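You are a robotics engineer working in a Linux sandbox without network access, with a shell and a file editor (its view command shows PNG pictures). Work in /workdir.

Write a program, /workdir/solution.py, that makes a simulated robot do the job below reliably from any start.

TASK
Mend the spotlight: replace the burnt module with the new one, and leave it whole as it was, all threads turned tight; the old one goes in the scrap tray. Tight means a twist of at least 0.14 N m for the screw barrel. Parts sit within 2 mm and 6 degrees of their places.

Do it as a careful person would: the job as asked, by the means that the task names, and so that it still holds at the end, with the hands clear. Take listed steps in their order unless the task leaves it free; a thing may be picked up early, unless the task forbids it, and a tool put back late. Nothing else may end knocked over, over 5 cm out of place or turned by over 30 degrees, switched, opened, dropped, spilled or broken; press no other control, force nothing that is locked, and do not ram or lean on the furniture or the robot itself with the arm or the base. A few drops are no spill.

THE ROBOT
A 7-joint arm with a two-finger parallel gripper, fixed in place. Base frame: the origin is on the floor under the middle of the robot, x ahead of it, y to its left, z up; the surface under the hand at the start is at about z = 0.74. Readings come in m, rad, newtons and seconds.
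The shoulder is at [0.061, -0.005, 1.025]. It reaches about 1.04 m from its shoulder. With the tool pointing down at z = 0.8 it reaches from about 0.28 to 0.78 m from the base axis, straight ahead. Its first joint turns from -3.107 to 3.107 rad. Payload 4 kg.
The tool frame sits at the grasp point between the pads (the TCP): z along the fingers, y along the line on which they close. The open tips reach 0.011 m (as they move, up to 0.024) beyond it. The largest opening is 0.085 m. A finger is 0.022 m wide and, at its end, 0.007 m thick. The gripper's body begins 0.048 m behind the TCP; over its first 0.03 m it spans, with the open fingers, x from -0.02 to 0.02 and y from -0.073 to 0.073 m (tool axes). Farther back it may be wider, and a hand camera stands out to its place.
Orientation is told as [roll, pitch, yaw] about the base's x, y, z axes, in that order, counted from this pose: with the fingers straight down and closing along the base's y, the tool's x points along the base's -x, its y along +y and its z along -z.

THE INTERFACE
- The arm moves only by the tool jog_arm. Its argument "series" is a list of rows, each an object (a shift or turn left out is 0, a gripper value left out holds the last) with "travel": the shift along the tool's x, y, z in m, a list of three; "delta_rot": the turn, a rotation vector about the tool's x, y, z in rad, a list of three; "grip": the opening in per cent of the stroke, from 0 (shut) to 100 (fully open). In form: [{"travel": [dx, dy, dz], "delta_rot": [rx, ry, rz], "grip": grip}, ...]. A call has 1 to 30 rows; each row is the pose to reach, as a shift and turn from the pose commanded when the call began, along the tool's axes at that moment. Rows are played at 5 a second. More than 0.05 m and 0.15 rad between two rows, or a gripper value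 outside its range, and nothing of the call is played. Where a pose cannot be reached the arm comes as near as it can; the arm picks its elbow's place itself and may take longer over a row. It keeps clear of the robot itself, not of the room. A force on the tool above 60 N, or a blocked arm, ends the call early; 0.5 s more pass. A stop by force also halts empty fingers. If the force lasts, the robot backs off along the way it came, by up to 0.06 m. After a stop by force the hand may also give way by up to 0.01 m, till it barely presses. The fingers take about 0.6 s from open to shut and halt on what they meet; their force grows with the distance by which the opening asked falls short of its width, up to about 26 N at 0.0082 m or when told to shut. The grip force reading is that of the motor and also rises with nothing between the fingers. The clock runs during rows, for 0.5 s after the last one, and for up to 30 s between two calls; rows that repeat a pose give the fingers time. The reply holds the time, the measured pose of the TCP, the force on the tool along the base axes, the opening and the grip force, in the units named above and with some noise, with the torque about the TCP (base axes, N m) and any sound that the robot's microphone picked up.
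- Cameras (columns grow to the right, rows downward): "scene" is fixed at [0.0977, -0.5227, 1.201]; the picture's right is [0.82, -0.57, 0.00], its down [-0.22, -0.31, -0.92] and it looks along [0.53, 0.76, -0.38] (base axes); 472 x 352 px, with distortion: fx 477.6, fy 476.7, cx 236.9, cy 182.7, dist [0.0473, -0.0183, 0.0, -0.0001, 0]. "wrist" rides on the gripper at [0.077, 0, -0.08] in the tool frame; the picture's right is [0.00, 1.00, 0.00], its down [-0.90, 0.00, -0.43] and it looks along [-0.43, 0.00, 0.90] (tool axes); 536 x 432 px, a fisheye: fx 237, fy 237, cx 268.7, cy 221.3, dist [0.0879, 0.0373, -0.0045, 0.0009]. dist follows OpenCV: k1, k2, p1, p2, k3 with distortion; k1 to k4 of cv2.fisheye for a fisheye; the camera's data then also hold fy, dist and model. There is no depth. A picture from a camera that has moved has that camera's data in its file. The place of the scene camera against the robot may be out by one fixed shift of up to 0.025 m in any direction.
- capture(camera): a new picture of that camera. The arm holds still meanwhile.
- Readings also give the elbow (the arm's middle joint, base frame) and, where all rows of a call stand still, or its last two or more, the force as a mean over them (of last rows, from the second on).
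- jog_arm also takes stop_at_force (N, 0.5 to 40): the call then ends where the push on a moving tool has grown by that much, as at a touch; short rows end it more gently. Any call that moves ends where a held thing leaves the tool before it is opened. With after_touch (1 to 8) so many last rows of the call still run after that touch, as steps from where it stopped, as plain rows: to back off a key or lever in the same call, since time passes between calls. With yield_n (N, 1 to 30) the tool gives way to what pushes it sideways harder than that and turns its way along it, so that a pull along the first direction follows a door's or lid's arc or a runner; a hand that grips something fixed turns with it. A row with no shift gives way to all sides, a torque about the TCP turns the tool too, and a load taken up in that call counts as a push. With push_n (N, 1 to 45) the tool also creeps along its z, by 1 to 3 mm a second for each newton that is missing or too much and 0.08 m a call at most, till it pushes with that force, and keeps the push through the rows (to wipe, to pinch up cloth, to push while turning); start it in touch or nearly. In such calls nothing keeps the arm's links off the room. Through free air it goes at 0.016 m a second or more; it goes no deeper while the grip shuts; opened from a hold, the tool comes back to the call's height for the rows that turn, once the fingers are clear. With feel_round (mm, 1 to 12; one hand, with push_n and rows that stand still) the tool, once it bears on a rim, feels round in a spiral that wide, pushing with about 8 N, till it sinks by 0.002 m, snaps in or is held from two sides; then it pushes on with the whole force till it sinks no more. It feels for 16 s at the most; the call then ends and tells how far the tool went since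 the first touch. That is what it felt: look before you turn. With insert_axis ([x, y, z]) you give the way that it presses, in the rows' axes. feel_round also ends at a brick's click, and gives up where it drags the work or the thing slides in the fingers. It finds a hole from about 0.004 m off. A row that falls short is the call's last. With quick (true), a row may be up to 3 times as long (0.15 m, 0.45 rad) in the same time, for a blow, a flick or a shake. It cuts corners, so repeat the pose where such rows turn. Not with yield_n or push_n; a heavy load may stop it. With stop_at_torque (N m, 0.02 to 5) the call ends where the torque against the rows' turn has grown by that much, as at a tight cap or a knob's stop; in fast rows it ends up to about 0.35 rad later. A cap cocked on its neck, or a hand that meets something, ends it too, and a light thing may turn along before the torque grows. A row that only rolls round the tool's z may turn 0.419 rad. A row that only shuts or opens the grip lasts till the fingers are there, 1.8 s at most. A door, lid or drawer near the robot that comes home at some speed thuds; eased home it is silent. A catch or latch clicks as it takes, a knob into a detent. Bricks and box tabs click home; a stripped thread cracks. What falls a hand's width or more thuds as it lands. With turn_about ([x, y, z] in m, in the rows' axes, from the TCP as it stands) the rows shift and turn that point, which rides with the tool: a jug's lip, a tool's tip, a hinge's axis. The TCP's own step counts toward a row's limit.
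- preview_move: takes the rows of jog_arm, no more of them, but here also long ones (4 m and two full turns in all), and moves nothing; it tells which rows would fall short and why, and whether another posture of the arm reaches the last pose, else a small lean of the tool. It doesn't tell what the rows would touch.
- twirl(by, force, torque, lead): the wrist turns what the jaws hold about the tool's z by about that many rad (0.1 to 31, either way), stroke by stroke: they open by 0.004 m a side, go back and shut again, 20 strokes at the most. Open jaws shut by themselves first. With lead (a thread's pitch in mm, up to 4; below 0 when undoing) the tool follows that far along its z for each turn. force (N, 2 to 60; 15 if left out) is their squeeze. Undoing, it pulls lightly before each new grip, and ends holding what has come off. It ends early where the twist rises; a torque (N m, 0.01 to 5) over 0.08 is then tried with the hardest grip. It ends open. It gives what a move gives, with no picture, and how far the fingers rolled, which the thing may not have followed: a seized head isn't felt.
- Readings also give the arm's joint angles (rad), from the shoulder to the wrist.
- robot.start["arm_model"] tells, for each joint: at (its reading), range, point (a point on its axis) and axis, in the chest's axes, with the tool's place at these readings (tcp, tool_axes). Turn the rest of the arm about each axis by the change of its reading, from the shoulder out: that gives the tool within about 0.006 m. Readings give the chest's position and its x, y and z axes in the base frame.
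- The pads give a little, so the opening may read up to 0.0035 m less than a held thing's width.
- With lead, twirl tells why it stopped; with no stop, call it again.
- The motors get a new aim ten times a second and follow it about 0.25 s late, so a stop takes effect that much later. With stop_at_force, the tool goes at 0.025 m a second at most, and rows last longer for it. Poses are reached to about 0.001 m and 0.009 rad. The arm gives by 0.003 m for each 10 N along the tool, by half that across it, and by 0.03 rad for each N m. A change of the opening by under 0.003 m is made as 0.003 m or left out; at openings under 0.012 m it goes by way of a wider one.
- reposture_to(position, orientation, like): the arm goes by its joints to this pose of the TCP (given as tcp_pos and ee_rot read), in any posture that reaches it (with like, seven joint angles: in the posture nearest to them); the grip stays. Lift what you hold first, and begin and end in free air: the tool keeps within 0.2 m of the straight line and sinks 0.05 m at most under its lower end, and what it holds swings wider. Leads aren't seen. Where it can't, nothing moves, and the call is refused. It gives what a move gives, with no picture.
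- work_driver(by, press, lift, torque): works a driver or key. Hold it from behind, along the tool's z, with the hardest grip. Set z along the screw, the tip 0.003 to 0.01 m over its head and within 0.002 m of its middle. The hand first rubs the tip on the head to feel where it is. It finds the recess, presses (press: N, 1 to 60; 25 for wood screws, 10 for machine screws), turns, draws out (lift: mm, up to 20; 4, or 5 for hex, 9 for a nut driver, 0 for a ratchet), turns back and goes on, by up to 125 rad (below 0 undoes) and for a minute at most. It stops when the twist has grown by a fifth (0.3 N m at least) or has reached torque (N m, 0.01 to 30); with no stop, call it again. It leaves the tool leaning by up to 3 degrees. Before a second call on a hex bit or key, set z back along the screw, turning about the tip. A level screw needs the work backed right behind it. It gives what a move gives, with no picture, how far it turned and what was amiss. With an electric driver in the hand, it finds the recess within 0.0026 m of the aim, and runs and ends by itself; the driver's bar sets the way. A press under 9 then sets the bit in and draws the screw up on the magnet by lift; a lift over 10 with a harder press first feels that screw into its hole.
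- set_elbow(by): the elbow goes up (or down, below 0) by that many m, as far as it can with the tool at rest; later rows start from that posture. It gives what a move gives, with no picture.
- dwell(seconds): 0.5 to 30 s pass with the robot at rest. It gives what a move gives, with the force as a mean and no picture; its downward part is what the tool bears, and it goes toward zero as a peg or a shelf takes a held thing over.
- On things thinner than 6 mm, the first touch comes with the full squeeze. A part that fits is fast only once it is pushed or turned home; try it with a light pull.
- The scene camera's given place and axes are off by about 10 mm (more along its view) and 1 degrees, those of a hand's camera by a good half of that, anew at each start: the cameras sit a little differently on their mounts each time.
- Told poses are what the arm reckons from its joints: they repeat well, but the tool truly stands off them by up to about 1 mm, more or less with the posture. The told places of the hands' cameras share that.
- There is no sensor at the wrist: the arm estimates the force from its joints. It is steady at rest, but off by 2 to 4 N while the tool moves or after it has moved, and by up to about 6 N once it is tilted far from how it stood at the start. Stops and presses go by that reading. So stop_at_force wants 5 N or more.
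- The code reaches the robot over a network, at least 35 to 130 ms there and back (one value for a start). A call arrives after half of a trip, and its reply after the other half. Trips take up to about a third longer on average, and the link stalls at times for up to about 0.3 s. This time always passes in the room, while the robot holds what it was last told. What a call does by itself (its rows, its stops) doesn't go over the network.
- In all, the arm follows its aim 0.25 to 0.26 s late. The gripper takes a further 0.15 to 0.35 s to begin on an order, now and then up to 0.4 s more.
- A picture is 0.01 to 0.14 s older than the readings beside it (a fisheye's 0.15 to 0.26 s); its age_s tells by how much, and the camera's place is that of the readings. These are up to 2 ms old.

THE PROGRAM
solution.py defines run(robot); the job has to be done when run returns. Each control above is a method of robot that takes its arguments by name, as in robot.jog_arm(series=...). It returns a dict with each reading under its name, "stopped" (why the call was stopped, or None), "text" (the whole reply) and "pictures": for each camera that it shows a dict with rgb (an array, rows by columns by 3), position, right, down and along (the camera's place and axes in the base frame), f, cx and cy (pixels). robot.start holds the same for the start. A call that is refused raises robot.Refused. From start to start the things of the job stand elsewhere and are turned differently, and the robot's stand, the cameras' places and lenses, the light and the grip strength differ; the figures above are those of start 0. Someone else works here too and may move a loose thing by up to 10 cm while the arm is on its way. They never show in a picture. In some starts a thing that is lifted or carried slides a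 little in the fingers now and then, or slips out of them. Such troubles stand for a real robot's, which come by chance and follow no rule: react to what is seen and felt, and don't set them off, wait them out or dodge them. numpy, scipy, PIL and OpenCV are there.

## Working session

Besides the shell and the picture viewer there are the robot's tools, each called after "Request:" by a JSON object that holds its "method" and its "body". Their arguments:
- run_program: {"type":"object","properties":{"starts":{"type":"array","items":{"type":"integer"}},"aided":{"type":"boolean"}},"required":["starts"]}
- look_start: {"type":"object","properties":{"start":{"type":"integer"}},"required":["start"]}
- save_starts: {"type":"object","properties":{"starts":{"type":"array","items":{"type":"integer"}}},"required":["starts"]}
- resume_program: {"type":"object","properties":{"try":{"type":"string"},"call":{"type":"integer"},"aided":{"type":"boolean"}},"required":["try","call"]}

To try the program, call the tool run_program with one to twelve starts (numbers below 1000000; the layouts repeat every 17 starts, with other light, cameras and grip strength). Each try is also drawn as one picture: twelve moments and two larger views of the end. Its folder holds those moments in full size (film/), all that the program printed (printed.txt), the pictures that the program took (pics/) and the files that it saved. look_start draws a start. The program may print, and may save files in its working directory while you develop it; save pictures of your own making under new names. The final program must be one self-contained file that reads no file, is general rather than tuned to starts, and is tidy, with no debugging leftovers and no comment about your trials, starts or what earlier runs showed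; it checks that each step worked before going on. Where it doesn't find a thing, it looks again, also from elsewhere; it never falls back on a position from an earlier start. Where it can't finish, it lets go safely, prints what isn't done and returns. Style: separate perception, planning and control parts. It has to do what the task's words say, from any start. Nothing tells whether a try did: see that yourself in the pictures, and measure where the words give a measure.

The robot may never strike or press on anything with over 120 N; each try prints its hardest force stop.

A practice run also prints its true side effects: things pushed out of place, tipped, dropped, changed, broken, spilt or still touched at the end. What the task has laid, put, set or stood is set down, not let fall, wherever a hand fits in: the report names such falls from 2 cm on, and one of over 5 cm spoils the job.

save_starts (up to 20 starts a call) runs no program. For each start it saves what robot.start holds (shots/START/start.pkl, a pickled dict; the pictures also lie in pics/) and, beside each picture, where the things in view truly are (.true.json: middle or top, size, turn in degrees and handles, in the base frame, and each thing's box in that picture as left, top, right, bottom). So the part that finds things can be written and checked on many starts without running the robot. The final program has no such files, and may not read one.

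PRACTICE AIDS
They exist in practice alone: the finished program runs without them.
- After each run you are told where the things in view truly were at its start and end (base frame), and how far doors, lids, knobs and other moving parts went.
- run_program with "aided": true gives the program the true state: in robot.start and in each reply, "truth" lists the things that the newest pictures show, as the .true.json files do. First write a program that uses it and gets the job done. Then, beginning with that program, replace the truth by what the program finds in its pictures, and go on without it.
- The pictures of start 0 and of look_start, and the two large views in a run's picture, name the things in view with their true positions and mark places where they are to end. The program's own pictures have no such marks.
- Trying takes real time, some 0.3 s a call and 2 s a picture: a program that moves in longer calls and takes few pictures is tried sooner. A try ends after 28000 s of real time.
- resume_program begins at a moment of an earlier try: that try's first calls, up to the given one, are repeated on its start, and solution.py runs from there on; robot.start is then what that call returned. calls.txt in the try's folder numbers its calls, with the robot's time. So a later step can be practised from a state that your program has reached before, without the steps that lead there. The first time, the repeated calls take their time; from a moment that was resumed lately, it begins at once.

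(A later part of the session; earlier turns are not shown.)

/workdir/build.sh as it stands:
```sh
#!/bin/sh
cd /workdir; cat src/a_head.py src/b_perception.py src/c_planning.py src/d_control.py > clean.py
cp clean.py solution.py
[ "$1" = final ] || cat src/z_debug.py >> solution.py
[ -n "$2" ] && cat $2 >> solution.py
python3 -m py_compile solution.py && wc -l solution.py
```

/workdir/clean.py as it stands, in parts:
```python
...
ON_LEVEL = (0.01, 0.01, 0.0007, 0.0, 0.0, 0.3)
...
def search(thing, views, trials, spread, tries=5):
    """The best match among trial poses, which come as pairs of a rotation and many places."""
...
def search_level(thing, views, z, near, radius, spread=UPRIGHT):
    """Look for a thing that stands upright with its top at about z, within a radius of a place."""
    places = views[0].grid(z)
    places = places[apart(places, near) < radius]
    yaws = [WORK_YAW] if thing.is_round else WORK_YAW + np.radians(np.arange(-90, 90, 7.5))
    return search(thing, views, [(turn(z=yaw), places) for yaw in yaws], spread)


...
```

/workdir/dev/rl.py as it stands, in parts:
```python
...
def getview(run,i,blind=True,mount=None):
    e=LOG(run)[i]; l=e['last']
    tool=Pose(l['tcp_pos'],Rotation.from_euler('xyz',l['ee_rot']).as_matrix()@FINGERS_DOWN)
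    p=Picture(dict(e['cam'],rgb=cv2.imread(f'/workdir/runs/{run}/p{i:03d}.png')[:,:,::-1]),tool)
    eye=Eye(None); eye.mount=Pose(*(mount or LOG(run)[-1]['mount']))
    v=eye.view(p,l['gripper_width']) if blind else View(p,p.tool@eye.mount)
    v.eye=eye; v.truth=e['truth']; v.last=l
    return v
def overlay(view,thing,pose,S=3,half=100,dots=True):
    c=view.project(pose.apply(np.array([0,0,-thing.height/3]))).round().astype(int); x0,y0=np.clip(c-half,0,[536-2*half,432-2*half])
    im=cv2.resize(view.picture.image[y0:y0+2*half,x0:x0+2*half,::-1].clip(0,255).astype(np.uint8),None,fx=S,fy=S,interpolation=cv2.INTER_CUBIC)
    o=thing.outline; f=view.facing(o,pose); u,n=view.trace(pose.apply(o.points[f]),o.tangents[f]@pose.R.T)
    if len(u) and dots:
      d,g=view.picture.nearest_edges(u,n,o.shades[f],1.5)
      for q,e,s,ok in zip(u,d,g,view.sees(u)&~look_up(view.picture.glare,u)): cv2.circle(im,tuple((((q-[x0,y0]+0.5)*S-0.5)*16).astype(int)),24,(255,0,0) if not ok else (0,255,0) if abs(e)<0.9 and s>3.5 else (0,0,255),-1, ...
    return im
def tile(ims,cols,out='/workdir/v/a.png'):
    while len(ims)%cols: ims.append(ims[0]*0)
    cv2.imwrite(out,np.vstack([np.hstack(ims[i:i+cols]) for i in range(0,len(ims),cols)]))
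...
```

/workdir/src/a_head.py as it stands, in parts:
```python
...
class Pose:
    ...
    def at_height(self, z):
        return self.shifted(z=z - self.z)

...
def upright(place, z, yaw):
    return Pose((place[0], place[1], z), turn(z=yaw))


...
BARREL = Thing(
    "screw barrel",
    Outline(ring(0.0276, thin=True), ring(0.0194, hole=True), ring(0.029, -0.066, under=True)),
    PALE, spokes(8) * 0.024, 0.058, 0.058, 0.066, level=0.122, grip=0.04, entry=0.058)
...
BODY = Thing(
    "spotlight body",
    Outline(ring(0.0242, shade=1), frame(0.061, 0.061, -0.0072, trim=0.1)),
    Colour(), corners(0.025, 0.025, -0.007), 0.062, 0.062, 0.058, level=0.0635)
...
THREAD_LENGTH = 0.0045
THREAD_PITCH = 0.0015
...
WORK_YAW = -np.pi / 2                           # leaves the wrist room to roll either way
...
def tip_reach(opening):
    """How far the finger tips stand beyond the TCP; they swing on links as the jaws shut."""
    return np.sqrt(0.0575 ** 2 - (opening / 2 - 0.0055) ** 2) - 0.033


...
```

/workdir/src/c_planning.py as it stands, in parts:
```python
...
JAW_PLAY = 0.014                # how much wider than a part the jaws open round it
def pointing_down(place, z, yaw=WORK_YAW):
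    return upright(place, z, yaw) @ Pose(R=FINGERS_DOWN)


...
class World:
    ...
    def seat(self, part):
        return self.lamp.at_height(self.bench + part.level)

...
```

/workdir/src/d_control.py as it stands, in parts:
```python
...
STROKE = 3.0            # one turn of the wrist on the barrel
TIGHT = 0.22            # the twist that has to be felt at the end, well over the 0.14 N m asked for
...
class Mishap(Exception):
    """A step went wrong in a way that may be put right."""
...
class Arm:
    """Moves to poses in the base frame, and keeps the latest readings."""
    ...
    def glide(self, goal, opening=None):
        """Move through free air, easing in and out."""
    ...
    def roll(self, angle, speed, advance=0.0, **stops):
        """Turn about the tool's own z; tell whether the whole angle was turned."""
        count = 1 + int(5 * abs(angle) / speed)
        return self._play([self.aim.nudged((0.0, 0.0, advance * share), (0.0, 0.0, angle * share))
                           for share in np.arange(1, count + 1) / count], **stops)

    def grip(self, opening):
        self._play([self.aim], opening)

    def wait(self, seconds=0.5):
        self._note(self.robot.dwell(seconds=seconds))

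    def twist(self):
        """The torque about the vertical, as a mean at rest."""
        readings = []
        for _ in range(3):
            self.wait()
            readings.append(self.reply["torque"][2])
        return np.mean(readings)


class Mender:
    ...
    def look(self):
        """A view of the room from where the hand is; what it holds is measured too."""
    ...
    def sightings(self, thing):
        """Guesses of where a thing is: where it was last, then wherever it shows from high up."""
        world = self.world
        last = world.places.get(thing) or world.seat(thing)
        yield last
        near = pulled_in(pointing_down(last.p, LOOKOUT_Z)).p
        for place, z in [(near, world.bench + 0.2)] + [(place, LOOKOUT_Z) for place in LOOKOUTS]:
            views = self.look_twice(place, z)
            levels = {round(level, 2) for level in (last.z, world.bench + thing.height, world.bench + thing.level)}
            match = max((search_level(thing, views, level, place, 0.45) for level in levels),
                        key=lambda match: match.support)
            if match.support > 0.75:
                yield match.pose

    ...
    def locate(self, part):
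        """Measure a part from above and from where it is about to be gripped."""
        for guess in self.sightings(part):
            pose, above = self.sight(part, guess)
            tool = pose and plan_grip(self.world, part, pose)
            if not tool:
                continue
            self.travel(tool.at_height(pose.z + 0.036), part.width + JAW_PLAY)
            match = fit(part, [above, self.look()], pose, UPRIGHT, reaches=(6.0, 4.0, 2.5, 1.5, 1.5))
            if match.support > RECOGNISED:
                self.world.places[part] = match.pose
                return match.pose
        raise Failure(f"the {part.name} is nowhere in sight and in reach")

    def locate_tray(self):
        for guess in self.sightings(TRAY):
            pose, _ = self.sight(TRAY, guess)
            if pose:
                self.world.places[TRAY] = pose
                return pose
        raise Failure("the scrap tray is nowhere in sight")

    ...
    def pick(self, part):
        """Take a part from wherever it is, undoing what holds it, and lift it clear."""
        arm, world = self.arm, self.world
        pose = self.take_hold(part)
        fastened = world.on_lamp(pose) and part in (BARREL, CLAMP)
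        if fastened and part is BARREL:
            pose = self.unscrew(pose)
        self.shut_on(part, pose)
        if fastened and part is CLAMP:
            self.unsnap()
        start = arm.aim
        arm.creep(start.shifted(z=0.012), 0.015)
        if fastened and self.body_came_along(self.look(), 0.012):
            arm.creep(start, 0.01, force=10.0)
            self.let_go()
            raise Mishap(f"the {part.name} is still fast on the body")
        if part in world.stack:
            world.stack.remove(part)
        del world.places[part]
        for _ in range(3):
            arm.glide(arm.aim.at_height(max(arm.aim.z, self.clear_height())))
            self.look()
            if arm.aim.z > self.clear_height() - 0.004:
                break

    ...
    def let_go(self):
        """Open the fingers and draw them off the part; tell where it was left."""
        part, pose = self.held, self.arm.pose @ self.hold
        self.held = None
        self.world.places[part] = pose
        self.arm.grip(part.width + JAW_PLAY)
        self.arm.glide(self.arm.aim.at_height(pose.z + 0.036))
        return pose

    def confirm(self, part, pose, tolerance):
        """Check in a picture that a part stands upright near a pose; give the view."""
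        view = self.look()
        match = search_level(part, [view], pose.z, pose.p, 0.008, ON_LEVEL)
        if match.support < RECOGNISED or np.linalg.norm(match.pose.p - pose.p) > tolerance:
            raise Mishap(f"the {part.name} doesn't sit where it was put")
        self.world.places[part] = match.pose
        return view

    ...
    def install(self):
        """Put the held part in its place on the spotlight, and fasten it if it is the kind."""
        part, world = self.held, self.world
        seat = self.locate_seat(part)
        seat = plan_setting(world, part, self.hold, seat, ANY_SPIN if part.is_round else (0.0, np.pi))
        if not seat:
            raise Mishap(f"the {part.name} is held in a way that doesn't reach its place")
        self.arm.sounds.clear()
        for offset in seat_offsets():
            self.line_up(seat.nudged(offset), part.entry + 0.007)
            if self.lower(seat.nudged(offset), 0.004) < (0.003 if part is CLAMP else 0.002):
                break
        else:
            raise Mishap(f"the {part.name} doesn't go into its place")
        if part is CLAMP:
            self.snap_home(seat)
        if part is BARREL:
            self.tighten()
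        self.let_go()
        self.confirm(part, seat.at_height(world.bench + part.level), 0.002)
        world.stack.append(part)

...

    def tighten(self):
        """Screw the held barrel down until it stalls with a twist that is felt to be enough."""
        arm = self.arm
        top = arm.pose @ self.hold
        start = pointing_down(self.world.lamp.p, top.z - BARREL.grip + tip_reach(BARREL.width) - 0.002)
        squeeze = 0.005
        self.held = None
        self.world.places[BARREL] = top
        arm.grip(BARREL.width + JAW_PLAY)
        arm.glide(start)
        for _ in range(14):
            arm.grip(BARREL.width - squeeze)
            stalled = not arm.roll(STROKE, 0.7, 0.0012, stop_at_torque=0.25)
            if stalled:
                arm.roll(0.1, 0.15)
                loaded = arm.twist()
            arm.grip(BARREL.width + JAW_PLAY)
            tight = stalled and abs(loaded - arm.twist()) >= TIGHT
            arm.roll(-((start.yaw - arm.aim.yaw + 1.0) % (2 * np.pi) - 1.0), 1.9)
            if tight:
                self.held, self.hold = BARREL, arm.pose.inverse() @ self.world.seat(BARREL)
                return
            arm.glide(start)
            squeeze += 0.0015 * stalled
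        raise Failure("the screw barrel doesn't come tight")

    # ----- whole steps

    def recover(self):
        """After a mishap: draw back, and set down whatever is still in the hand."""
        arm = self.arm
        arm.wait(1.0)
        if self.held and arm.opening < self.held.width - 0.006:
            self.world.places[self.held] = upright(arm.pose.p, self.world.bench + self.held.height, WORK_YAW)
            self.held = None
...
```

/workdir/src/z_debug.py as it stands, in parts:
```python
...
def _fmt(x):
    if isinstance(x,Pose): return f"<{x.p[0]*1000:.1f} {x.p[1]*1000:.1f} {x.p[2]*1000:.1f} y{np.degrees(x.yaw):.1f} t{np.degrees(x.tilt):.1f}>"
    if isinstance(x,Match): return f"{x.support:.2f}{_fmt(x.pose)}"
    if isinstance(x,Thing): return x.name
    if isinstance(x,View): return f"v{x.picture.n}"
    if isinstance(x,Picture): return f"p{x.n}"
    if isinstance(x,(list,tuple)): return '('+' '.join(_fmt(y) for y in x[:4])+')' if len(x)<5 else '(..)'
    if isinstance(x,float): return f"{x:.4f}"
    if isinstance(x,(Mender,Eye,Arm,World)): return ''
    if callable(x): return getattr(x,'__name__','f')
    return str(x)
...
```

```bash
cd /workdir && sed -i 's/ring(0.0276, thin=True)/ring(0.0283, -0.0006, thin=True)/' src/a_head.py && sed -n '340,348p' runs/017_start3/calls.txt | cut -c1-200; sed -n '331,336p' runs/017_start0/calls.txt | cut -c1-200
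cat > dev/x1.py <<'E'

def _run(robot):
    arm=Arm(robot)
    def tw():
        arm.wait(0.6); return arm.reply['torque'][2]
    for sq in (0.003,0.005,0.058):
        arm.roll(-0.3,1.0); arm.roll(0.3,0.5)
        t0=tw(); arm.grip(BARREL.width-sq); out=[]
        for i in range(12):
            arm.roll(0.025,0.1); out.append((round(tw()-t0,2),arm.reply['finger_force']))
        l=tw(); arm.grip(0.072); u=tw()
        print(sq,'t0',t0,'u',u,'l-u',round(l-u,2),out,arm.sounds)
        arm.roll(-0.3,1.0)
E
./build.sh dev dev/x1.py
```

```text
340 484.2 s jog_arm
341 485.3 s dwell
342 486.4 s dwell
343 487.5 s dwell
344 488.2 s jog_arm
345 489.0 s jog_arm
346 490.4 s jog_arm
347 490.5 s capture
348 492.0 s jog_arm
331 486.4 s dwell
332 487.5 s dwell
333 488.6 s dwell
334 489.7 s jog_arm
335 490.5 s jog_arm
336 492.0 s jog_arm
1291 solution.py
```

Request:
{"method": "resume_program", "body": {"try": "017_start3", "call": 344}}

```text
start 3: the program ran to its end; ended at 596 s after 96 calls; force stops 0; side effects: none; picture: runs/018_start3/film.png
truly, at the start (base frame, m): module middle [0.652, 0.28, 0.759], turned -90.0 degrees; frosted lens middle [0.692, 0.08, 0.852], turned -90.0 degrees; screw barrel middle [0.692, 0.08, 0.829], turned -90.0 degrees; scrap tray top [0.63, -0.175, 0.744], turned -61.0 degrees
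truly, at the end (base frame, m): frosted lens middle [0.692, 0.08, 0.852], turned -88.0 degrees; screw barrel middle [0.692, 0.08, 0.829], turned 33.0 degrees; burnt module middle [0.632, -0.175, 0.745], turned -90.0 degrees; scrap tray top [0.63, -0.175, 0.744], turned -61.0 degrees; spotlight body middle [0.692, 0.08, 0.784], turned -91.0 degrees; leaflet middle [0.917, 0.136, 0.873], turned -81.0 degrees; scrap tray middle [0.63, -0.175, 0.755], turned -61.0 degrees
0.003 t0 -0.06 u -0.04 l-u 0.19 [(0.24, 13.8), (0.28, 13.6), (0.34, 13.6), (0.45, 13.7), (0.51, 13.7), (0.54, 14.3), (0.5, 14.8), (0.41, 15.5), (0.4, 14.7), (0.35, 14.4), (0.37, 14.6), (0.19, 14.9)] []
0.005 t0 -0.08 u 0.04 l-u 0.3 [(0.42, 21.6), (0.43, 21.0), (0.47, 21.1), (0.64, 20.9), (0.74, 21.3), (0.77, 22.2), (0.69, 22.1), (0.7, 22.6), (0.63, 22.4), (0.64, 22.5), (0.44, 23.0), (0.4, 22.4)] []
0.058 t0 -0.13 u -0.05 l-u 0.45 [(0.69, 36.5), (0.85, 35.6), (1.0, 36.2), (0.85, 36.4), (1.06, 36.4), (1.17, 36.8), (1.03, 37.0), (1.08, 36.7), (0.98, 36.7), (0.9, 36.4), (0.88, 37.0), (0.52, 36.4)] []
```

Request:
{"method": "resume_program", "body": {"try": "017_start0", "call": 334}}

```text
start 0: the program ran to its end; ended at 603 s after 96 calls; force stops 0; side effects: none; picture: runs/019_start0/film.png
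truly, at the start (base frame, m): module middle [0.602, 0.33, 0.759], turned -90.0 degrees; frosted lens middle [0.642, 0.13, 0.852], turned -90.0 degrees; screw barrel middle [0.642, 0.13, 0.829], turned -90.0 degrees; scrap tray top [0.549, -0.117, 0.744], turned -114.0 degrees; spotlight body middle [0.642, 0.13, 0.784], turned -90.0 degrees
truly, at the end (base frame, m): frosted lens middle [0.642, 0.13, 0.852], turned -90.0 degrees; screw barrel middle [0.642, 0.13, 0.829], turned 31.0 degrees; burnt module middle [0.548, -0.115, 0.745], turned -90.0 degrees; scrap tray top [0.549, -0.117, 0.744], turned -114.0 degrees; spotlight body middle [0.642, 0.13, 0.784], turned -91.0 degrees; leaflet middle [0.851, 0.18, 0.873], turned -94.0 degrees; scrap tray middle [0.549, -0.117, 0.755], turned -114.0 degrees
0.003 t0 0.07 u 0.1 l-u 0.14 [(-0.03, 6.9), (0.25, 7.1), (0.35, 7.8), (0.19, 7.6), (0.22, 7.9), (0.09, 8.3), (0.11, 8.2), (0.3, 8.8), (0.2, 8.4), (0.27, 8.5), (0.18, 7.7), (0.15, 7.6)] []
0.005 t0 0.17 u -0.05 l-u 0.22 [(0.2, 12.5), (0.14, 12.2), (0.21, 12.5), (0.17, 12.4), (0.16, 12.4), (0.26, 12.9), (0.2, 13.3), (0.26, 12.9), (0.16, 13.5), (0.21, 13.3), (0.24, 13.6), (-0.01, 13.2)] []
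0.058 t0 0.12 u 0.2 l-u 0.47 [(0.49, 25.2), (0.43, 26.0), (0.43, 25.7), (0.48, 25.4), (0.48, 25.9), (0.72, 25.4), (0.63, 25.7), (0.57, 25.8), (0.59, 25.8), (0.49, 25.9), (0.37, 26.1), (0.56, 25.5)] []
```

```bash
cd /workdir && python3 - <<'E'
s=open('src/d_control.py').read()
a=s.index('    def tighten(self):'); b=s.index('    # ----- whole steps')
s=s[:a]+'''    def tighten(self):
        """Screw the barrel down until it stalls with a twist that is felt to be enough.

        The grip is light, so that the pads slip before the thread suffers. The torque reading
        drifts when the arm moves, so the twist is taken as its drop when the fingers open.
        """
        arm, world = self.arm, self.world
        start = pointing_down(world.lamp.p, world.seat(BARREL).z + 0.002 - BARREL.grip + tip_reach(BARREL.width))
        squeeze, left = 0.0055, 2 * np.pi * THREAD_LENGTH / THREAD_PITCH + 0.4
        for _ in range(16):
            arm.glide(start)
            arm.grip(BARREL.width - squeeze)
            stroke = np.clip(left, 0.8, STROKE)
            arm.roll(stroke, 0.8, stroke * 0.0004, stop_at_torque=0.55)
            loaded = arm.twist()
            arm.grip(BARREL.width + JAW_PLAY)
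            twist = loaded - arm.twist()
            turned = (start.yaw - arm.aim.yaw + 1.0) % (2 * np.pi) - 1.0
            arm.roll(-turned, 1.9)
            if twist >= TIGHT:
                print(f"The screw barrel stalls at a twist of {twist:.2f} N m.")
                return
            left -= turned
            squeeze += 0.001 * (twist > TIGHT / 3)
        raise Mishap("the screw barrel doesn't come tight")

'''+s[b:]
s=s.replace('''        """Open the fingers and draw them off the part; tell where it was left."""''','''        """Open the fingers round the held part; tell where it was left."""''')
s=s.replace('''        self.arm.glide(self.arm.aim.at_height(pose.z + 0.036))
        return pose
''','''        return pose
''')
s=s.replace('''        """Check in a picture that a part stands upright near a pose; give the view."""
        view = self.look()
        match = search_level(part, [view], pose.z, pose.p, 0.008, ON_LEVEL)
''','''        """Draw the fingers off a part, and check in a picture that it stands upright near a pose."""
        self.arm.glide(self.arm.aim.at_height(pose.z + 0.036))
        match = search_level(part, [self.look()], pose.z, pose.p, 0.008, ON_LEVEL)
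''')
s=s.replace('''        self.world.places[part] = match.pose
        return view
''','''        self.world.places[part] = match.pose
''')
s=s.replace('''        if part is BARREL:
            self.tighten()
        self.let_go()
''','''        self.let_go()
        if part is BARREL:
            self.tighten()
''')
s=s.replace('''        readings = []
        for _ in range(3):
            self.wait()
            readings.append(self.reply["torque"][2])
        return np.mean(readings)
''','''        first = self.reply["torque"][2]
        self.wait()
        return (first + self.reply["torque"][2]) / 2
''')
s=s.replace("search_level(thing, views, level, place, 0.45) for level in levels","search_level(thing, views, level, last.p, 0.25) for level in levels")
open('src/d_control.py','w').write(s)
s=open('src/z_debug.py').read()
s=s.replace("    if callable(x): return","    if isinstance(x,np.ndarray) and x.size>6: return '[..]'\n    if callable(x): return")
open('src/z_debug.py','w').write(s)
E
./build.sh
```

```text
1275 solution.py
```

Request:
{"method": "run_program", "body": {"starts": [100,101,102,103,104,105,106,107,108,109,110,111]}}

```text
start 100: the program ran to its end; ended at 1046 s after 698 calls; force stops 0; side effects: none; picture: runs/020_start100/film.png
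truly, at the start (base frame, m): module middle [0.652, 0.43, 0.759], turned -90.0 degrees; frosted lens middle [0.692, 0.23, 0.852], turned -90.0 degrees; screw barrel middle [0.692, 0.23, 0.829], turned -90.0 degrees; scrap tray top [0.603, 0.049, 0.744], turned -111.0 degrees
truly, at the end (base frame, m): frosted lens middle [0.691, 0.23, 0.852], turned -83.0 degrees; screw barrel middle [0.692, 0.23, 0.829], turned -74.0 degrees; burnt module middle [0.603, 0.05, 0.745], turned -90.0 degrees; scrap tray top [0.603, 0.049, 0.744], turned -111.0 degrees; spotlight body middle [0.692, 0.23, 0.784], turned -91.0 degrees; scrap tray middle [0.603, 0.049, 0.755], turned -111.0 degrees
Trying again: the screw barrel doesn't come tight.
Trying again: the screw barrel doesn't come tight.
The screw barrel stalls at a twist of 0.37 N m.
The spotlight is mended and tight, and the burnt module is in the scrap tray.

start 101: the program ran to its end; ended at 470 s after 339 calls; force stops 0; side effects: none; picture: runs/020_start101/film.png
truly, at the start (base frame, m): module middle [0.652, 0.38, 0.759], turned -90.0 degrees; frosted lens middle [0.692, 0.18, 0.852], turned -90.0 degrees; screw barrel middle [0.692, 0.18, 0.829], turned -90.0 degrees; scrap tray top [0.585, -0.062, 0.744], turned -123.0 degrees
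truly, at the end (base frame, m): frosted lens middle [0.692, 0.18, 0.852], turned -92.0 degrees; screw barrel middle [0.692, 0.18, 0.829], turned 32.0 degrees; burnt module middle [0.586, -0.061, 0.745], turned -90.0 degrees; scrap tray top [0.585, -0.062, 0.744], turned -123.0 degrees; spotlight body middle [0.692, 0.18, 0.784], turned -91.0 degrees; scrap tray middle [0.585, -0.062, 0.755], turned -123.0 degrees
The screw barrel stalls at a twist of 0.32 N m.
The spotlight is mended and tight, and the burnt module is in the scrap tray.

start 102: the program ran to its end; ended at 745 s after 524 calls; force stops 0; side effects: none; picture: runs/020_start102/film.png
truly, at the start (base frame, m): module middle [0.602, 0.33, 0.759], turned -90.0 degrees; frosted lens middle [0.642, 0.13, 0.852], turned -90.0 degrees; screw barrel middle [0.642, 0.13, 0.829], turned -90.0 degrees; scrap tray top [0.549, -0.117, 0.744], turned -114.0 degrees; spotlight body middle [0.642, 0.13, 0.784], turned -90.0 degrees; leaflet middle [0.851, 0.18, 0.873], turned -94.0 degrees
truly, at the end (base frame, m): frosted lens middle [0.642, 0.13, 0.852], turned -87.0 degrees; screw barrel middle [0.642, 0.13, 0.829], turned 157.0 degrees; burnt module middle [0.548, -0.115, 0.745], turned -90.0 degrees; scrap tray top [0.549, -0.117, 0.744], turned -114.0 degrees; spotlight body middle [0.642, 0.13, 0.784], turned -91.0 degrees; leaflet middle [0.851, 0.18, 0.873], turned -94.0 degrees; scrap tray middle [0.549, -0.117, 0.755], turned -114.0 degrees
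Trying again: the screw barrel doesn't come tight.
The screw barrel stalls at a twist of 0.23 N m.
The spotlight is mended and tight, and the burnt module is in the scrap tray.

start 103: the program ran to its end; ended at 466 s after 336 calls; force stops 0; side effects: none; picture: runs/020_start103/film.png
truly, at the start (base frame, m): module middle [0.702, 0.23, 0.759], turned -90.0 degrees; frosted lens middle [0.742, 0.03, 0.852], turned -90.0 degrees; screw barrel middle [0.742, 0.03, 0.829], turned -90.0 degrees; scrap tray top [0.642, -0.238, 0.744], turned -128.0 degrees
truly, at the end (base frame, m): frosted lens middle [0.742, 0.03, 0.852], turned -91.0 degrees; screw barrel middle [0.742, 0.03, 0.829], turned 32.0 degrees; burnt module middle [0.641, -0.236, 0.745], turned -90.0 degrees; scrap tray top [0.642, -0.239, 0.744], turned -128.0 degrees; spotlight body middle [0.742, 0.03, 0.784], turned -91.0 degrees
The screw barrel stalls at a twist of 0.28 N m.
The spotlight is mended and tight, and the burnt module is in the scrap tray.

start 104: the program ran to its end; ended at 470 s after 345 calls; force stops 0; side effects: none; picture: runs/020_start104/film.png
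truly, at the start (base frame, m): module middle [0.552, 0.28, 0.759], turned -90.0 degrees; frosted lens middle [0.592, 0.08, 0.852], turned -90.0 degrees; screw barrel middle [0.592, 0.08, 0.829], turned -90.0 degrees; scrap tray top [0.573, -0.159, 0.744], turned -129.0 degrees
truly, at the end (base frame, m): frosted lens middle [0.592, 0.08, 0.852], turned -105.0 degrees; screw barrel middle [0.592, 0.08, 0.829], turned 32.0 degrees; burnt module middle [0.573, -0.159, 0.745], turned -90.0 degrees; scrap tray top [0.574, -0.159, 0.744], turned -129.0 degrees; spotlight body middle [0.592, 0.08, 0.784], turned -91.0 degrees; leaflet middle [0.785, 0.174, 0.873], turned -77.0 degrees; scrap tray middle [0.574, -0.159, 0.755], turned -129.0 degrees
The screw barrel stalls at a twist of 0.38 N m.
The spotlight is mended and tight, and the burnt module is in the scrap tray.

start 105: the program ran to its end; ended at 493 s after 349 calls; force stops 0; side effects: none; picture: runs/020_start105/film.png
truly, at the start (base frame, m): module middle [0.652, 0.28, 0.759], turned -90.0 degrees; frosted lens middle [0.692, 0.08, 0.852], turned -90.0 degrees; screw barrel middle [0.692, 0.08, 0.829], turned -90.0 degrees; scrap tray top [0.63, -0.174, 0.744], turned -61.0 degrees; spotlight body middle [0.692, 0.08, 0.784], turned -90.0 degrees
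truly, at the end (base frame, m): frosted lens middle [0.692, 0.08, 0.852], turned -84.0 degrees; screw barrel middle [0.692, 0.08, 0.829], turned 33.0 degrees; burnt module middle [0.63, -0.174, 0.745], turned -90.0 degrees; scrap tray top [0.63, -0.175, 0.744], turned -61.0 degrees; spotlight body middle [0.692, 0.08, 0.784], turned -91.0 degrees; leaflet middle [0.917, 0.137, 0.873], turned -81.0 degrees
The screw barrel stalls at a twist of 0.31 N m.
The spotlight is mended and tight, and the burnt module is in the scrap tray.

start 106: the program ran to its end; ended at 546 s after 387 calls; force stops 0; side effects: none; picture: runs/020_start106/film.png
truly, at the start (base frame, m): module middle [0.602, 0.33, 0.759], turned -90.0 degrees; frosted lens middle [0.642, 0.13, 0.852], turned -90.0 degrees; screw barrel middle [0.642, 0.13, 0.829], turned -90.0 degrees; scrap tray top [0.612, -0.051, 0.744], turned -99.0 degrees; spotlight body middle [0.642, 0.13, 0.784], turned -90.0 degrees; scrap tray middle [0.612, -0.051, 0.755], turned -99.0 degrees
truly, at the end (base frame, m): frosted lens middle [0.643, 0.13, 0.852], turned -83.0 degrees; screw barrel middle [0.642, 0.13, 0.829], turned 33.0 degrees; burnt module middle [0.613, -0.052, 0.745], turned -90.0 degrees; scrap tray top [0.612, -0.051, 0.744], turned -99.0 degrees; spotlight body middle [0.642, 0.13, 0.784], turned -91.0 degrees; scrap tray middle [0.612, -0.051, 0.755], turned -99.0 degrees; leaflet middle [0.875, 0.213, 0.873], turned -75.0 degrees
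The screw barrel stalls at a twist of 0.31 N m.
The spotlight is mended and tight, and the burnt module is in the scrap tray.

start 107: the program ran to its end; ended at 459 s after 331 calls; force stops 0; side effects: none; picture: runs/020_start107/film.png
truly, at the start (base frame, m): module middle [0.602, 0.38, 0.759], turned -90.0 degrees; frosted lens middle [0.642, 0.18, 0.852], turned -90.0 degrees; screw barrel middle [0.642, 0.18, 0.829], turned -90.0 degrees; scrap tray top [0.607, -0.08, 0.744], turned -124.0 degrees; scrap tray middle [0.607, -0.08, 0.755], turned -124.0 degrees; spotlight body middle [0.642, 0.18, 0.784], turned -90.0 degrees; bulb body middle [0.602, -0.312, 0.78], turned 0.0 degrees; leaflet middle [0.869, 0.056, 0.873], turned -81.0 degrees
truly, at the end (base frame, m): frosted lens middle [0.642, 0.181, 0.852], turned -90.0 degrees; screw barrel middle [0.642, 0.18, 0.829], turned 33.0 degrees; burnt module middle [0.607, -0.08, 0.745], turned -90.0 degrees; scrap tray top [0.607, -0.08, 0.744], turned -124.0 degrees; spotlight body middle [0.642, 0.18, 0.784], turned -91.0 degrees; scrap tray middle [0.607, -0.08, 0.755], turned -124.0 degrees; leaflet middle [0.869, 0.056, 0.873], turned -81.0 degrees
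The screw barrel stalls at a twist of 0.26 N m.
The spotlight is mended and tight, and the burnt module is in the scrap tray.

start 108: the program ran to its end; ended at 1644 s after 1065 calls; force stops 0; side effects: none; picture: runs/020_start108/film.png
truly, at the start (base frame, m): module middle [0.602, 0.38, 0.759], turned -90.0 degrees; frosted lens middle [0.642, 0.18, 0.852], turned -90.0 degrees; screw barrel middle [0.642, 0.18, 0.829], turned -90.0 degrees; scrap tray top [0.65, 0.024, 0.744], turned -91.0 degrees; bulb body middle [0.602, -0.312, 0.78], turned 0.0 degrees; bulb body middle [0.602, -0.39, 0.78], turned 0.0 degrees; bulb driver middle [0.687, -0.312, 0.761], turned -90.0 degrees; bulb body middle [0.602, -0.468, 0.78], turned 0.0 degrees; bulb driver middle [0.687, -0.39, 0.761], turned -90.0 degrees; bulb driver middle [0.687, -0.468, 0.761], turned -90.0 degrees; scrap tray middle [0.65, 0.024, 0.755], turned -91.0 degrees
truly, at the end (base frame, m): frosted lens middle [0.641, 0.181, 0.852], turned -77.0 degrees; screw barrel middle [0.642, 0.18, 0.829], turned 178.0 degrees; burnt module middle [0.651, 0.024, 0.745], turned -90.0 degrees; scrap tray top [0.65, 0.024, 0.744], turned -91.0 degrees; spotlight body middle [0.642, 0.18, 0.784], turned -89.0 degrees; scrap tray middle [0.65, 0.024, 0.755], turned -91.0 degrees; leaflet middle [0.89, 0.114, 0.873], turned -85.0 degrees
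Trying again: the screw barrel doesn't come tight.
Trying again: the screw barrel doesn't come tight.
Trying again: the screw barrel doesn't come tight.
Trying again: the screw barrel doesn't come tight.
Trying again: the screw barrel doesn't come tight.
Stopping: the screw barrel couldn't be moved in 5 attempts.
Not done: fit the screw barrel; take the hand away.

start 109: the program ran to its end; ended at 470 s after 339 calls; force stops 0; side effects: none; picture: runs/020_start109/film.png
truly, at the start (base frame, m): module middle [0.652, 0.43, 0.759], turned -90.0 degrees; frosted lens middle [0.692, 0.23, 0.852], turned -90.0 degrees; screw barrel middle [0.692, 0.23, 0.829], turned -90.0 degrees; scrap tray top [0.66, 0.014, 0.744], turned -69.0 degrees
truly, at the end (base frame, m): frosted lens middle [0.692, 0.231, 0.852], turned -91.0 degrees; screw barrel middle [0.692, 0.23, 0.829], turned 32.0 degrees; burnt module middle [0.661, 0.014, 0.745], turned -90.0 degrees; scrap tray top [0.66, 0.014, 0.744], turned -69.0 degrees; spotlight body middle [0.692, 0.23, 0.784], turned -91.0 degrees; scrap tray middle [0.66, 0.014, 0.755], turned -69.0 degrees; leaflet middle [0.901, 0.344, 0.873], turned -78.0 degrees
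The screw barrel stalls at a twist of 0.24 N m.
The spotlight is mended and tight, and the burnt module is in the scrap tray.

start 110: the program ran to its end; ended at 688 s after 486 calls; force stops 4, the hardest at 66 N; side effects: spot body was pushed out of place; spot barrel is still touched; picture: runs/020_start110/film.png
truly, at the start (base frame, m): module middle [0.602, 0.331, 0.759], turned -89.0 degrees; frosted lens middle [0.642, 0.13, 0.852], turned -90.0 degrees; screw barrel middle [0.642, 0.13, 0.829], turned -90.0 degrees; scrap tray top [0.753, -0.115, 0.744], turned -91.0 degrees; spotlight body middle [0.642, 0.13, 0.784], turned -90.0 degrees; leaflet middle [0.855, 0.206, 0.873], turned -101.0 degrees
truly, at the end (base frame, m): frosted lens middle [0.529, 0.199, 1.019], turned -69.0 degrees; screw barrel middle [0.53, 0.199, 1.001], turned -6.0 degrees; burnt module middle [0.755, -0.116, 0.745], turned -89.0 degrees; scrap tray top [0.754, -0.115, 0.744], turned -91.0 degrees; spotlight body middle [0.529, 0.2, 0.951], turned -91.0 degrees; leaflet middle [0.855, 0.206, 0.873], turned -101.0 degrees
Trying again: the screw barrel doesn't come tight.
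Trying again: the frosted lens doesn't show where it belongs.
Trying again: something is under the screw barrel.
Trying again: something is under the screw barrel.
Trying again: something is under the screw barrel.
Stopping: the screw barrel couldn't be moved in 5 attempts.
While letting go: something is under the screw barrel.
Not done: fit the screw barrel; take the hand away.

start 111: the program ran to its end; ended at 471 s after 336 calls; force stops 0; side effects: none; picture: runs/020_start111/film.png
truly, at the start (base frame, m): module middle [0.652, 0.28, 0.759], turned -90.0 degrees; frosted lens middle [0.692, 0.08, 0.852], turned -90.0 degrees; screw barrel middle [0.692, 0.08, 0.829], turned -90.0 degrees; scrap tray top [0.7, -0.128, 0.744], turned -128.0 degrees; spotlight body middle [0.692, 0.08, 0.784], turned -90.0 degrees; scrap tray middle [0.7, -0.128, 0.755], turned -128.0 degrees
truly, at the end (base frame, m): frosted lens middle [0.692, 0.079, 0.852], turned -90.0 degrees; screw barrel middle [0.692, 0.08, 0.829], turned 32.0 degrees; burnt module middle [0.701, -0.128, 0.745], turned -90.0 degrees; scrap tray top [0.701, -0.128, 0.744], turned -128.0 degrees; spotlight body middle [0.692, 0.08, 0.784], turned -91.0 degrees; scrap tray middle [0.701, -0.128, 0.755], turned -128.0 degrees
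The screw barrel stalls at a twist of 0.24 N m.
The spotlight is mended and tight, and the burnt module is in the scrap tray.
```

```bash
cd /workdir && cat > dev/tw.py <<'E'
import sys,re
for f in sys.argv[1:]:
    out=[];tw=[];F=None
    for l in open(f):
        if '> tighten' in l: out.append('\n  |')
        m=re.search(r'stop_at_torque.* w \S+ (\S+)(.*)',l)
        if m: F=m[1]+('S' if 'stopped' in m[2] else '')
        m=re.search(r'= twist  -> (\S+)',l)
        if m:
            tw.append(float(m[1]))
            if len(tw)==2: out.append(f'{F}:{tw[0]-tw[1]:.2f}'); tw=[]
    print(f,*out)
E
python3 dev/tw.py runs/020*/log.txt; grep -n '!!' runs/020*/log.txt | cut -c1-150
```

```text
runs/020_start100/log.txt 
  | 18.0:0.15 23.1:0.08 25.9:0.02 25.4:-0.01 26.3:-0.05 29.3:0.04 26.1S:-0.23 28.5S:-0.17 27.2S:-0.17 26.9S:-0.15 26.5S:-0.23 25.1S:-0.09 26.8S:-0.20 30.2S:-0.14 26.5S:-0.23 26.5S:-0.17 
  | 20.0:-0.03 18.1:0.03 17.5:-0.01 17.4:0.01 19.7:0.07 21.5:0.17 25.6S:-0.19 26.2S:-0.02 27.7S:-0.12 27.8S:-0.01 27.5S:-0.12 27.8S:-0.11 25.5S:-0.01 27.3S:0.04 29.7S:-0.25 27.7S:-0.02 
  | 19.8:0.03 18.8:0.07 18.4:0.07 19.0:0.06 21.4:0.04 18.5:0.04 19.4S:-0.20 18.7S:0.02 20.5:0.37
runs/020_start101/log.txt 
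  | 16.9:-0.01 17.1:-0.04 17.1:-0.01 17.1:0.02 17.2:0.01 16.7:0.00 17.4S:-0.12 16.3:0.32
runs/020_start102/log.txt 
  | 20.3:-0.09 26.9:-0.01 20.8:0.11 32.9:0.06 33.2:0.08 32.7:-0.02 32.9S:-0.05 33.8S:-0.11 34.2S:-0.26 33.8S:-0.15 33.6S:-0.26 34.2S:-0.16 34.5S:-0.23 33.6S:0.00 32.8S:-0.10 33.9S:-0.10 
  | 20.8:-0.05 25.8:-0.02 22.7:0.04 20.5:-0.02 26.3:0.04 26.3:-0.01 21.5:0.23
runs/020_start103/log.txt 
  | 13.5:0.00 13.9:-0.02 13.3:-0.01 13.7:0.06 13.1:-0.02 14.9:-0.14 14.8:0.28
runs/020_start104/log.txt 
  | 15.7:0.03 15.4:-0.04 15.4:0.03 15.7:-0.06 15.2:0.07 15.5:-0.05 16.4:0.39
runs/020_start105/log.txt 
  | 14.1:-0.04 14.2:-0.01 14.6:0.16 19.1:0.01 19.4:-0.04 24.4:0.01 20.0S:-0.16 20.5S:-0.22 22.1:0.31
runs/020_start106/log.txt 
  | 17.1:0.01 22.7:-0.01 23.1:-0.01 16.9:-0.01 17.2:-0.02 22.2:-0.03 17.7S:-0.04 17.2S:-0.04 17.7S:-0.15 26.2S:-0.07 20.8S:-0.03 21.5S:-0.16 18.0S:-0.16 21.3S:-0.11 18.8:0.31
runs/020_start107/log.txt 
  | 15.4:0.07 17.2:-0.03 15.4:0.02 15.7:-0.12 14.9:-0.03 17.6:-0.05 17.2:0.27
runs/020_start108/log.txt 
  | 31.5:-0.04 35.4:0.14 35.9:0.06 35.5:0.04 35.6:-0.12 35.8:0.03 36.2S:-0.03 36.6S:-0.07 36.8S:-0.09 36.9S:-0.18 36.9S:-0.28 36.6S:-0.17 36.8S:-0.04 37.1S:-0.20 37.1S:-0.21 37.2S:-0.28 
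  | 35.8:-0.02 35.9:0.06 31.5:-0.01 31.7:-0.12 35.4:0.12 36.2:0.04 36.8S:-0.05 35.3S:-0.23 33.9S:-0.13 36.4S:-0.12 34.4S:-0.01 36.2S:-0.16 34.9S:-0.12 34.8S:-0.01 35.9S:-0.14 34.4S:-0.02 
  | 35.2:0.02 31.9:0.01 32.0:-0.07 31.8:0.10 35.8:0.02 36.0:-0.07 37.0S:-0.13 34.9S:-0.16 34.6S:-0.02 34.0S:-0.07 34.7S:-0.02 34.5S:-0.20 34.5S:-0.09 35.5S:-0.00 35.1S:-0.10 34.8S:-0.07 
  | 36.2:0.01 32.1:-0.10 28.7:0.08 35.9:0.09 36.0:0.02 36.4:-0.07 37.2S:-0.26 36.1S:-0.38 35.8S:-0.14 36.3S:-0.10 35.7S:-0.23 36.4S:-0.23 36.5S:-0.21 35.0S:0.01 35.0S:-0.12 34.9S:-0.07 
  | 31.1:0.08 35.6:-0.09 35.8:0.00 36.0:-0.08 35.5:-0.12 35.8:-0.03 35.6S:-0.07 36.1S:-0.33 36.7S:-0.12 36.1S:-0.18 35.6S:-0.26 35.7S:-0.19 35.4S:-0.08 36.9S:-0.18 35.7S:-0.19 35.1S:-0.27
runs/020_start109/log.txt 
  | 15.1:-0.03 15.0:-0.08 14.9:-0.03 14.7:-0.06 15.1:0.16 18.4:0.01 16.1S:-0.03 16.2:0.24
runs/020_start110/log.txt 
  | 21.7:-0.12 28.0:-0.04 28.3:0.01 22.4:-0.15 21.6:0.07 27.6:0.00 33.3S:-0.02 26.3S:-0.07 27.0S:-0.16 33.6S:-0.14 22.7S:-0.33 28.7S:-0.34 29.4S:-0.34 29.0S:-0.15 26.1S:-0.03 27.2S:-0.27
runs/020_start111/log.txt 
  | 12.0:0.02 13.1:-0.03 12.2:-0.03 12.3:-0.06 11.7:0.07 13.4:-0.04 13.6:0.24
runs/020_start100/log.txt:548: 564.7 c413     !! RAISE tighten the screw barrel doesn't come tight
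runs/020_start100/log.txt:730: 829.3 c578     !! RAISE tighten the screw barrel doesn't come tight
runs/020_start102/log.txt:559: 553.2 c418     !! RAISE tighten the screw barrel doesn't come tight
runs/020_start108/log.txt:536: 560.3 c400     !! RAISE tighten the screw barrel doesn't come tight
runs/020_start108/log.txt:718: 829.1 c565     !! RAISE tighten the screw barrel doesn't come tight
runs/020_start108/log.txt:900:1097.5 c730     !! RAISE tighten the screw barrel doesn't come tight
runs/020_start108/log.txt:1082:1364.8 c895     !! RAISE tighten the screw barrel doesn't come tight
runs/020_start108/log.txt:1264:1636.5 c1060    !! RAISE tighten the screw barrel doesn't come tight
runs/020_start108/log.txt:1265:1636.5 c1060  !! RAISE move the screw barrel couldn't be moved in 5 attempts
runs/020_start110/log.txt:528: 552.7 c394     !! RAISE tighten the screw barrel doesn't come tight
runs/020_start110/log.txt:573: 630.8 c436     !! RAISE locate_seat the frosted lens doesn't show where it belongs
runs/020_start110/log.txt:592: 646.5 c451     !! RAISE park something is under the screw barrel
runs/020_start110/log.txt:609: 658.9 c462     !! RAISE park something is under the screw barrel
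runs/020_start110/log.txt:626: 671.2 c473     !! RAISE park something is under the screw barrel
runs/020_start110/log.txt:627: 671.2 c473   !! RAISE move the screw barrel couldn't be moved in 5 attempts
runs/020_start110/log.txt:645: 683.6 c484     !! RAISE park something is under the screw barrel
```

```bash
cd /workdir && sed -n 529,580p runs/020_start110/log.txt | grep -v "jog_arm {}" | cut -c1-170; grep -h -A2 "> body_came" runs/020*/log.txt | grep fit | awk '{print $(NF-4),$(NF-2)}' | paste - - | sort | uniq | grep -v "^0.00" | head -20
```

```text
 552.7 c394   > recover 
 554.4 c395       . dwell  [641.9 131.3 843.3] [0.001, 0.0, -1.569] F [0.9, 0.2, -1.0] T [-0.11, 0.25, 0.09] w 0.0724 0.1   
 557.2 c397   > pick  screw barrel
 557.2 c397    > take_hold  screw barrel
 557.2 c397     > locate  screw barrel
 557.2 c397      > sight  screw barrel <642.5 129.9 866.6 y-90.8 t0.0>
 558.9 c399       = search_level screw barrel (v91) 0.8666 [0.6425 0.1299 0.8666] 0.0200 (..) -> 0.97<642.1 130.7 865.3 y-90.0 t0.0>
 558.9 c399      = sight -> (<642.1 130.7 865.3 y-90.0 t0.0> v91)
 558.9 c399      = plan_grip  screw barrel <642.1 130.7 865.3 y-90.0 t0.0> -> <642.1 130.7 844.7 y-90.0 t180.0>
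 562.0 c402        fit screw barrel (v91 v92) <642.1 130.7 865.3 y-90.0 t0.0> -> 0.94<642.1 130.3 862.9 y-89.9 t0.0>
 562.0 c402     = locate -> <642.1 130.3 862.9 y-89.9 t0.0>
 562.0 c402     = plan_grip  screw barrel <642.1 130.3 862.9 y-89.9 t0.0> -> <642.1 130.3 842.4 y-90.0 t180.0>
 566.2 c404        . jog_arm {'stop_at_force': 8.0} [642.2 130.6 841.8] [0.0, -0.002, -1.569] F [-0.3, -0.5, -2.6] T [0.15, 0.04, 0.07] w 0.0724 0.0   
 566.2 c404    = take_hold -> <642.1 130.3 862.9 y-89.9 t0.0>
 566.2 c404    > unscrew  <642.1 130.3 862.9 y-89.9 t0.0>
 623.1 c428    = unscrew -> <642.1 130.3 866.6 y-89.9 t0.0>
 623.1 c428    > shut_on  screw barrel <642.1 130.3 866.6 y-89.9 t0.0>
 624.8 c430     = find_in_hand  p93 screw barrel <-0.1 0.0 -23.7 y-0.0 t180.0> -> (0.79<-0.1 0.0 -23.7 y-0.0 t179.9> False)
 626.9 c432    = find_in_hand  p94 screw barrel <-0.1 0.0 -23.7 y-0.0 t179.9> -> (0.82<-0.2 -0.0 -23.7 y-0.0 t179.9> False)
 626.9 c432    > body_came_along  v94 0.0120
 626.9 c432       fit spotlight body (v94) <642.3 130.0 803.5 y-90.5 t0.0> -> 0.00<642.3 130.0 803.5 y-90.5 t0.0>
 626.9 c432       fit spotlight body (v94) <642.3 130.0 815.5 y-90.5 t0.0> -> 0.00<642.3 130.0 815.5 y-90.5 t0.0>
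 626.9 c432    = body_came_along -> False
 628.7 c434    = find_in_hand  p95 screw barrel <-0.1 0.0 -23.7 y-0.0 t179.9> -> (0.79<-0.2 -0.0 -23.6 y-0.0 t179.9> False)
 628.7 c434   > install 
 628.7 c434    > locate_seat  screw barrel
 628.7 c434     > sight  frosted lens <642.3 130.0 858.1 y-90.5 t0.0>
 630.8 c436      = find_in_hand  p96 screw barrel <-0.1 0.0 -23.7 y-0.0 t179.9> -> (0.82<-0.2 -0.0 -23.6 y-0.0 t179.9> False)
 630.8 c436      = search_level frosted lens (v96) 0.8581 [0.6423 0.13   0.8581] 0.0200 (..) -> 0.00<0.0 0.0 0.0 y-0.0 t0.0>
 630.8 c436     = sight -> (None v96)
 630.8 c436     !! RAISE locate_seat the frosted lens doesn't show where it belongs
 630.8 c436   > recover 
 632.5 c437       . dwell  [642.4  68.3 927.6] [-0.002, 0.0, -1.571] F [0.9, 0.3, -6.4] T [-0.08, 0.19, 0.1] w 0.0581 34.9   
 633.8 c438    > park 
 633.8 c438     = plan_setting  screw barrel <-0.1 0.0 -23.7 y-0.0 t179.9> <497.3 105.0 806.1 y-90.0 t0.0> [..] -> <497.3 105.0 806.1 y-90.0 t0.0>
 636.0 c440     = find_in_hand  p97 screw barrel <-0.1 0.0 -23.7 y-0.0 t179.9> -> (0.80<-0.2 0.0 -23.6 y-0.0 t179.9> False)
 636.0 c440     > line_up  <497.3 105.0 806.1 y-90.0 t0.0> 0.0120
 640.1 c443      = find_in_hand  p98 screw barrel <-0.1 0.0 -23.7 y-0.0 t179.9> -> (0.78<-0.2 0.2 -32.5 y0.0 t179.7> True)
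0.66<641.8 803.8	0.35<640.2 816.4
0.67<693.1 805.4	0.39<694.3 815.9
0.70<592.2 804.2	0.27<590.7 816.8
0.70<642.2 804.3	0.32<644.0 816.0
0.71<641.9 803.9	0.30<640.8 814.8
0.73<642.3 804.1	0.34<643.9 816.1
0.74<691.5 804.0	0.42<693.3 815.4
0.75<642.1 803.6	0.24<640.8 815.3
0.75<691.6 803.5	0.30<689.5 816.0
0.75<691.7 804.0	0.35<693.1 815.6
0.76<691.5 804.4	0.34<690.6 814.7
0.76<741.5 804.1	0.31<741.3 818.4
```

```bash
cd /workdir && grep -n -B3 "> body_came" runs/020_start110/log.txt | head -8 | cut -c1-120; cat > dev/u3.py <<'E'
from rl import *
import re
ims=[]
for run,ids,c in (('020_start110',(8,9,10,93,94,95),(0.6423,0.130)),):
    for i in ids:
        v=getview(run,i); ims.append(overlay(v,BODY,upright(c,0.8035,WORK_YAW),S=2,half=130))
tile(ims,3)
E
cd dev; python3 u3.py
```

```text
49- 102.2 c54         . jog_arm {} [642.7 129.6 842.5] [0.005, 0.0, -1.573] F [0.0, -1.3, -1.4] T [0.15, 0.25, -0.01] w 
50- 102.2 c55      = find_in_hand  p10 screw barrel <0.6 -0.0 -24.5 y-0.0 t180.0> -> (0.79<0.5 0.2 -24.3 y0.0 t179.9> Fa
51- 104.3 c57     = find_in_hand  p11 screw barrel <0.5 0.2 -24.3 y0.0 t179.9> -> (0.89<0.4 0.2 -24.2 y-0.0 t179.9> Fals
52: 104.3 c57     > body_came_along  v11 0.0120
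--
153- 187.3 c126    > unsnap 
154- 188.7 c127        . jog_arm {} [642.5 129.7 840.9] [-0.002, 0.0, -1.611] F [-0.4, -1.1, -0.7] T [0.05, 0.08, 0.06] 
155- 191.5 c130    = find_in_hand  p36 module clamp <0.1 -0.1 16.1 y0.0 t179.9> -> (0.96<0.0 -0.1 16.2 y0.1 t179.9> Fals
```

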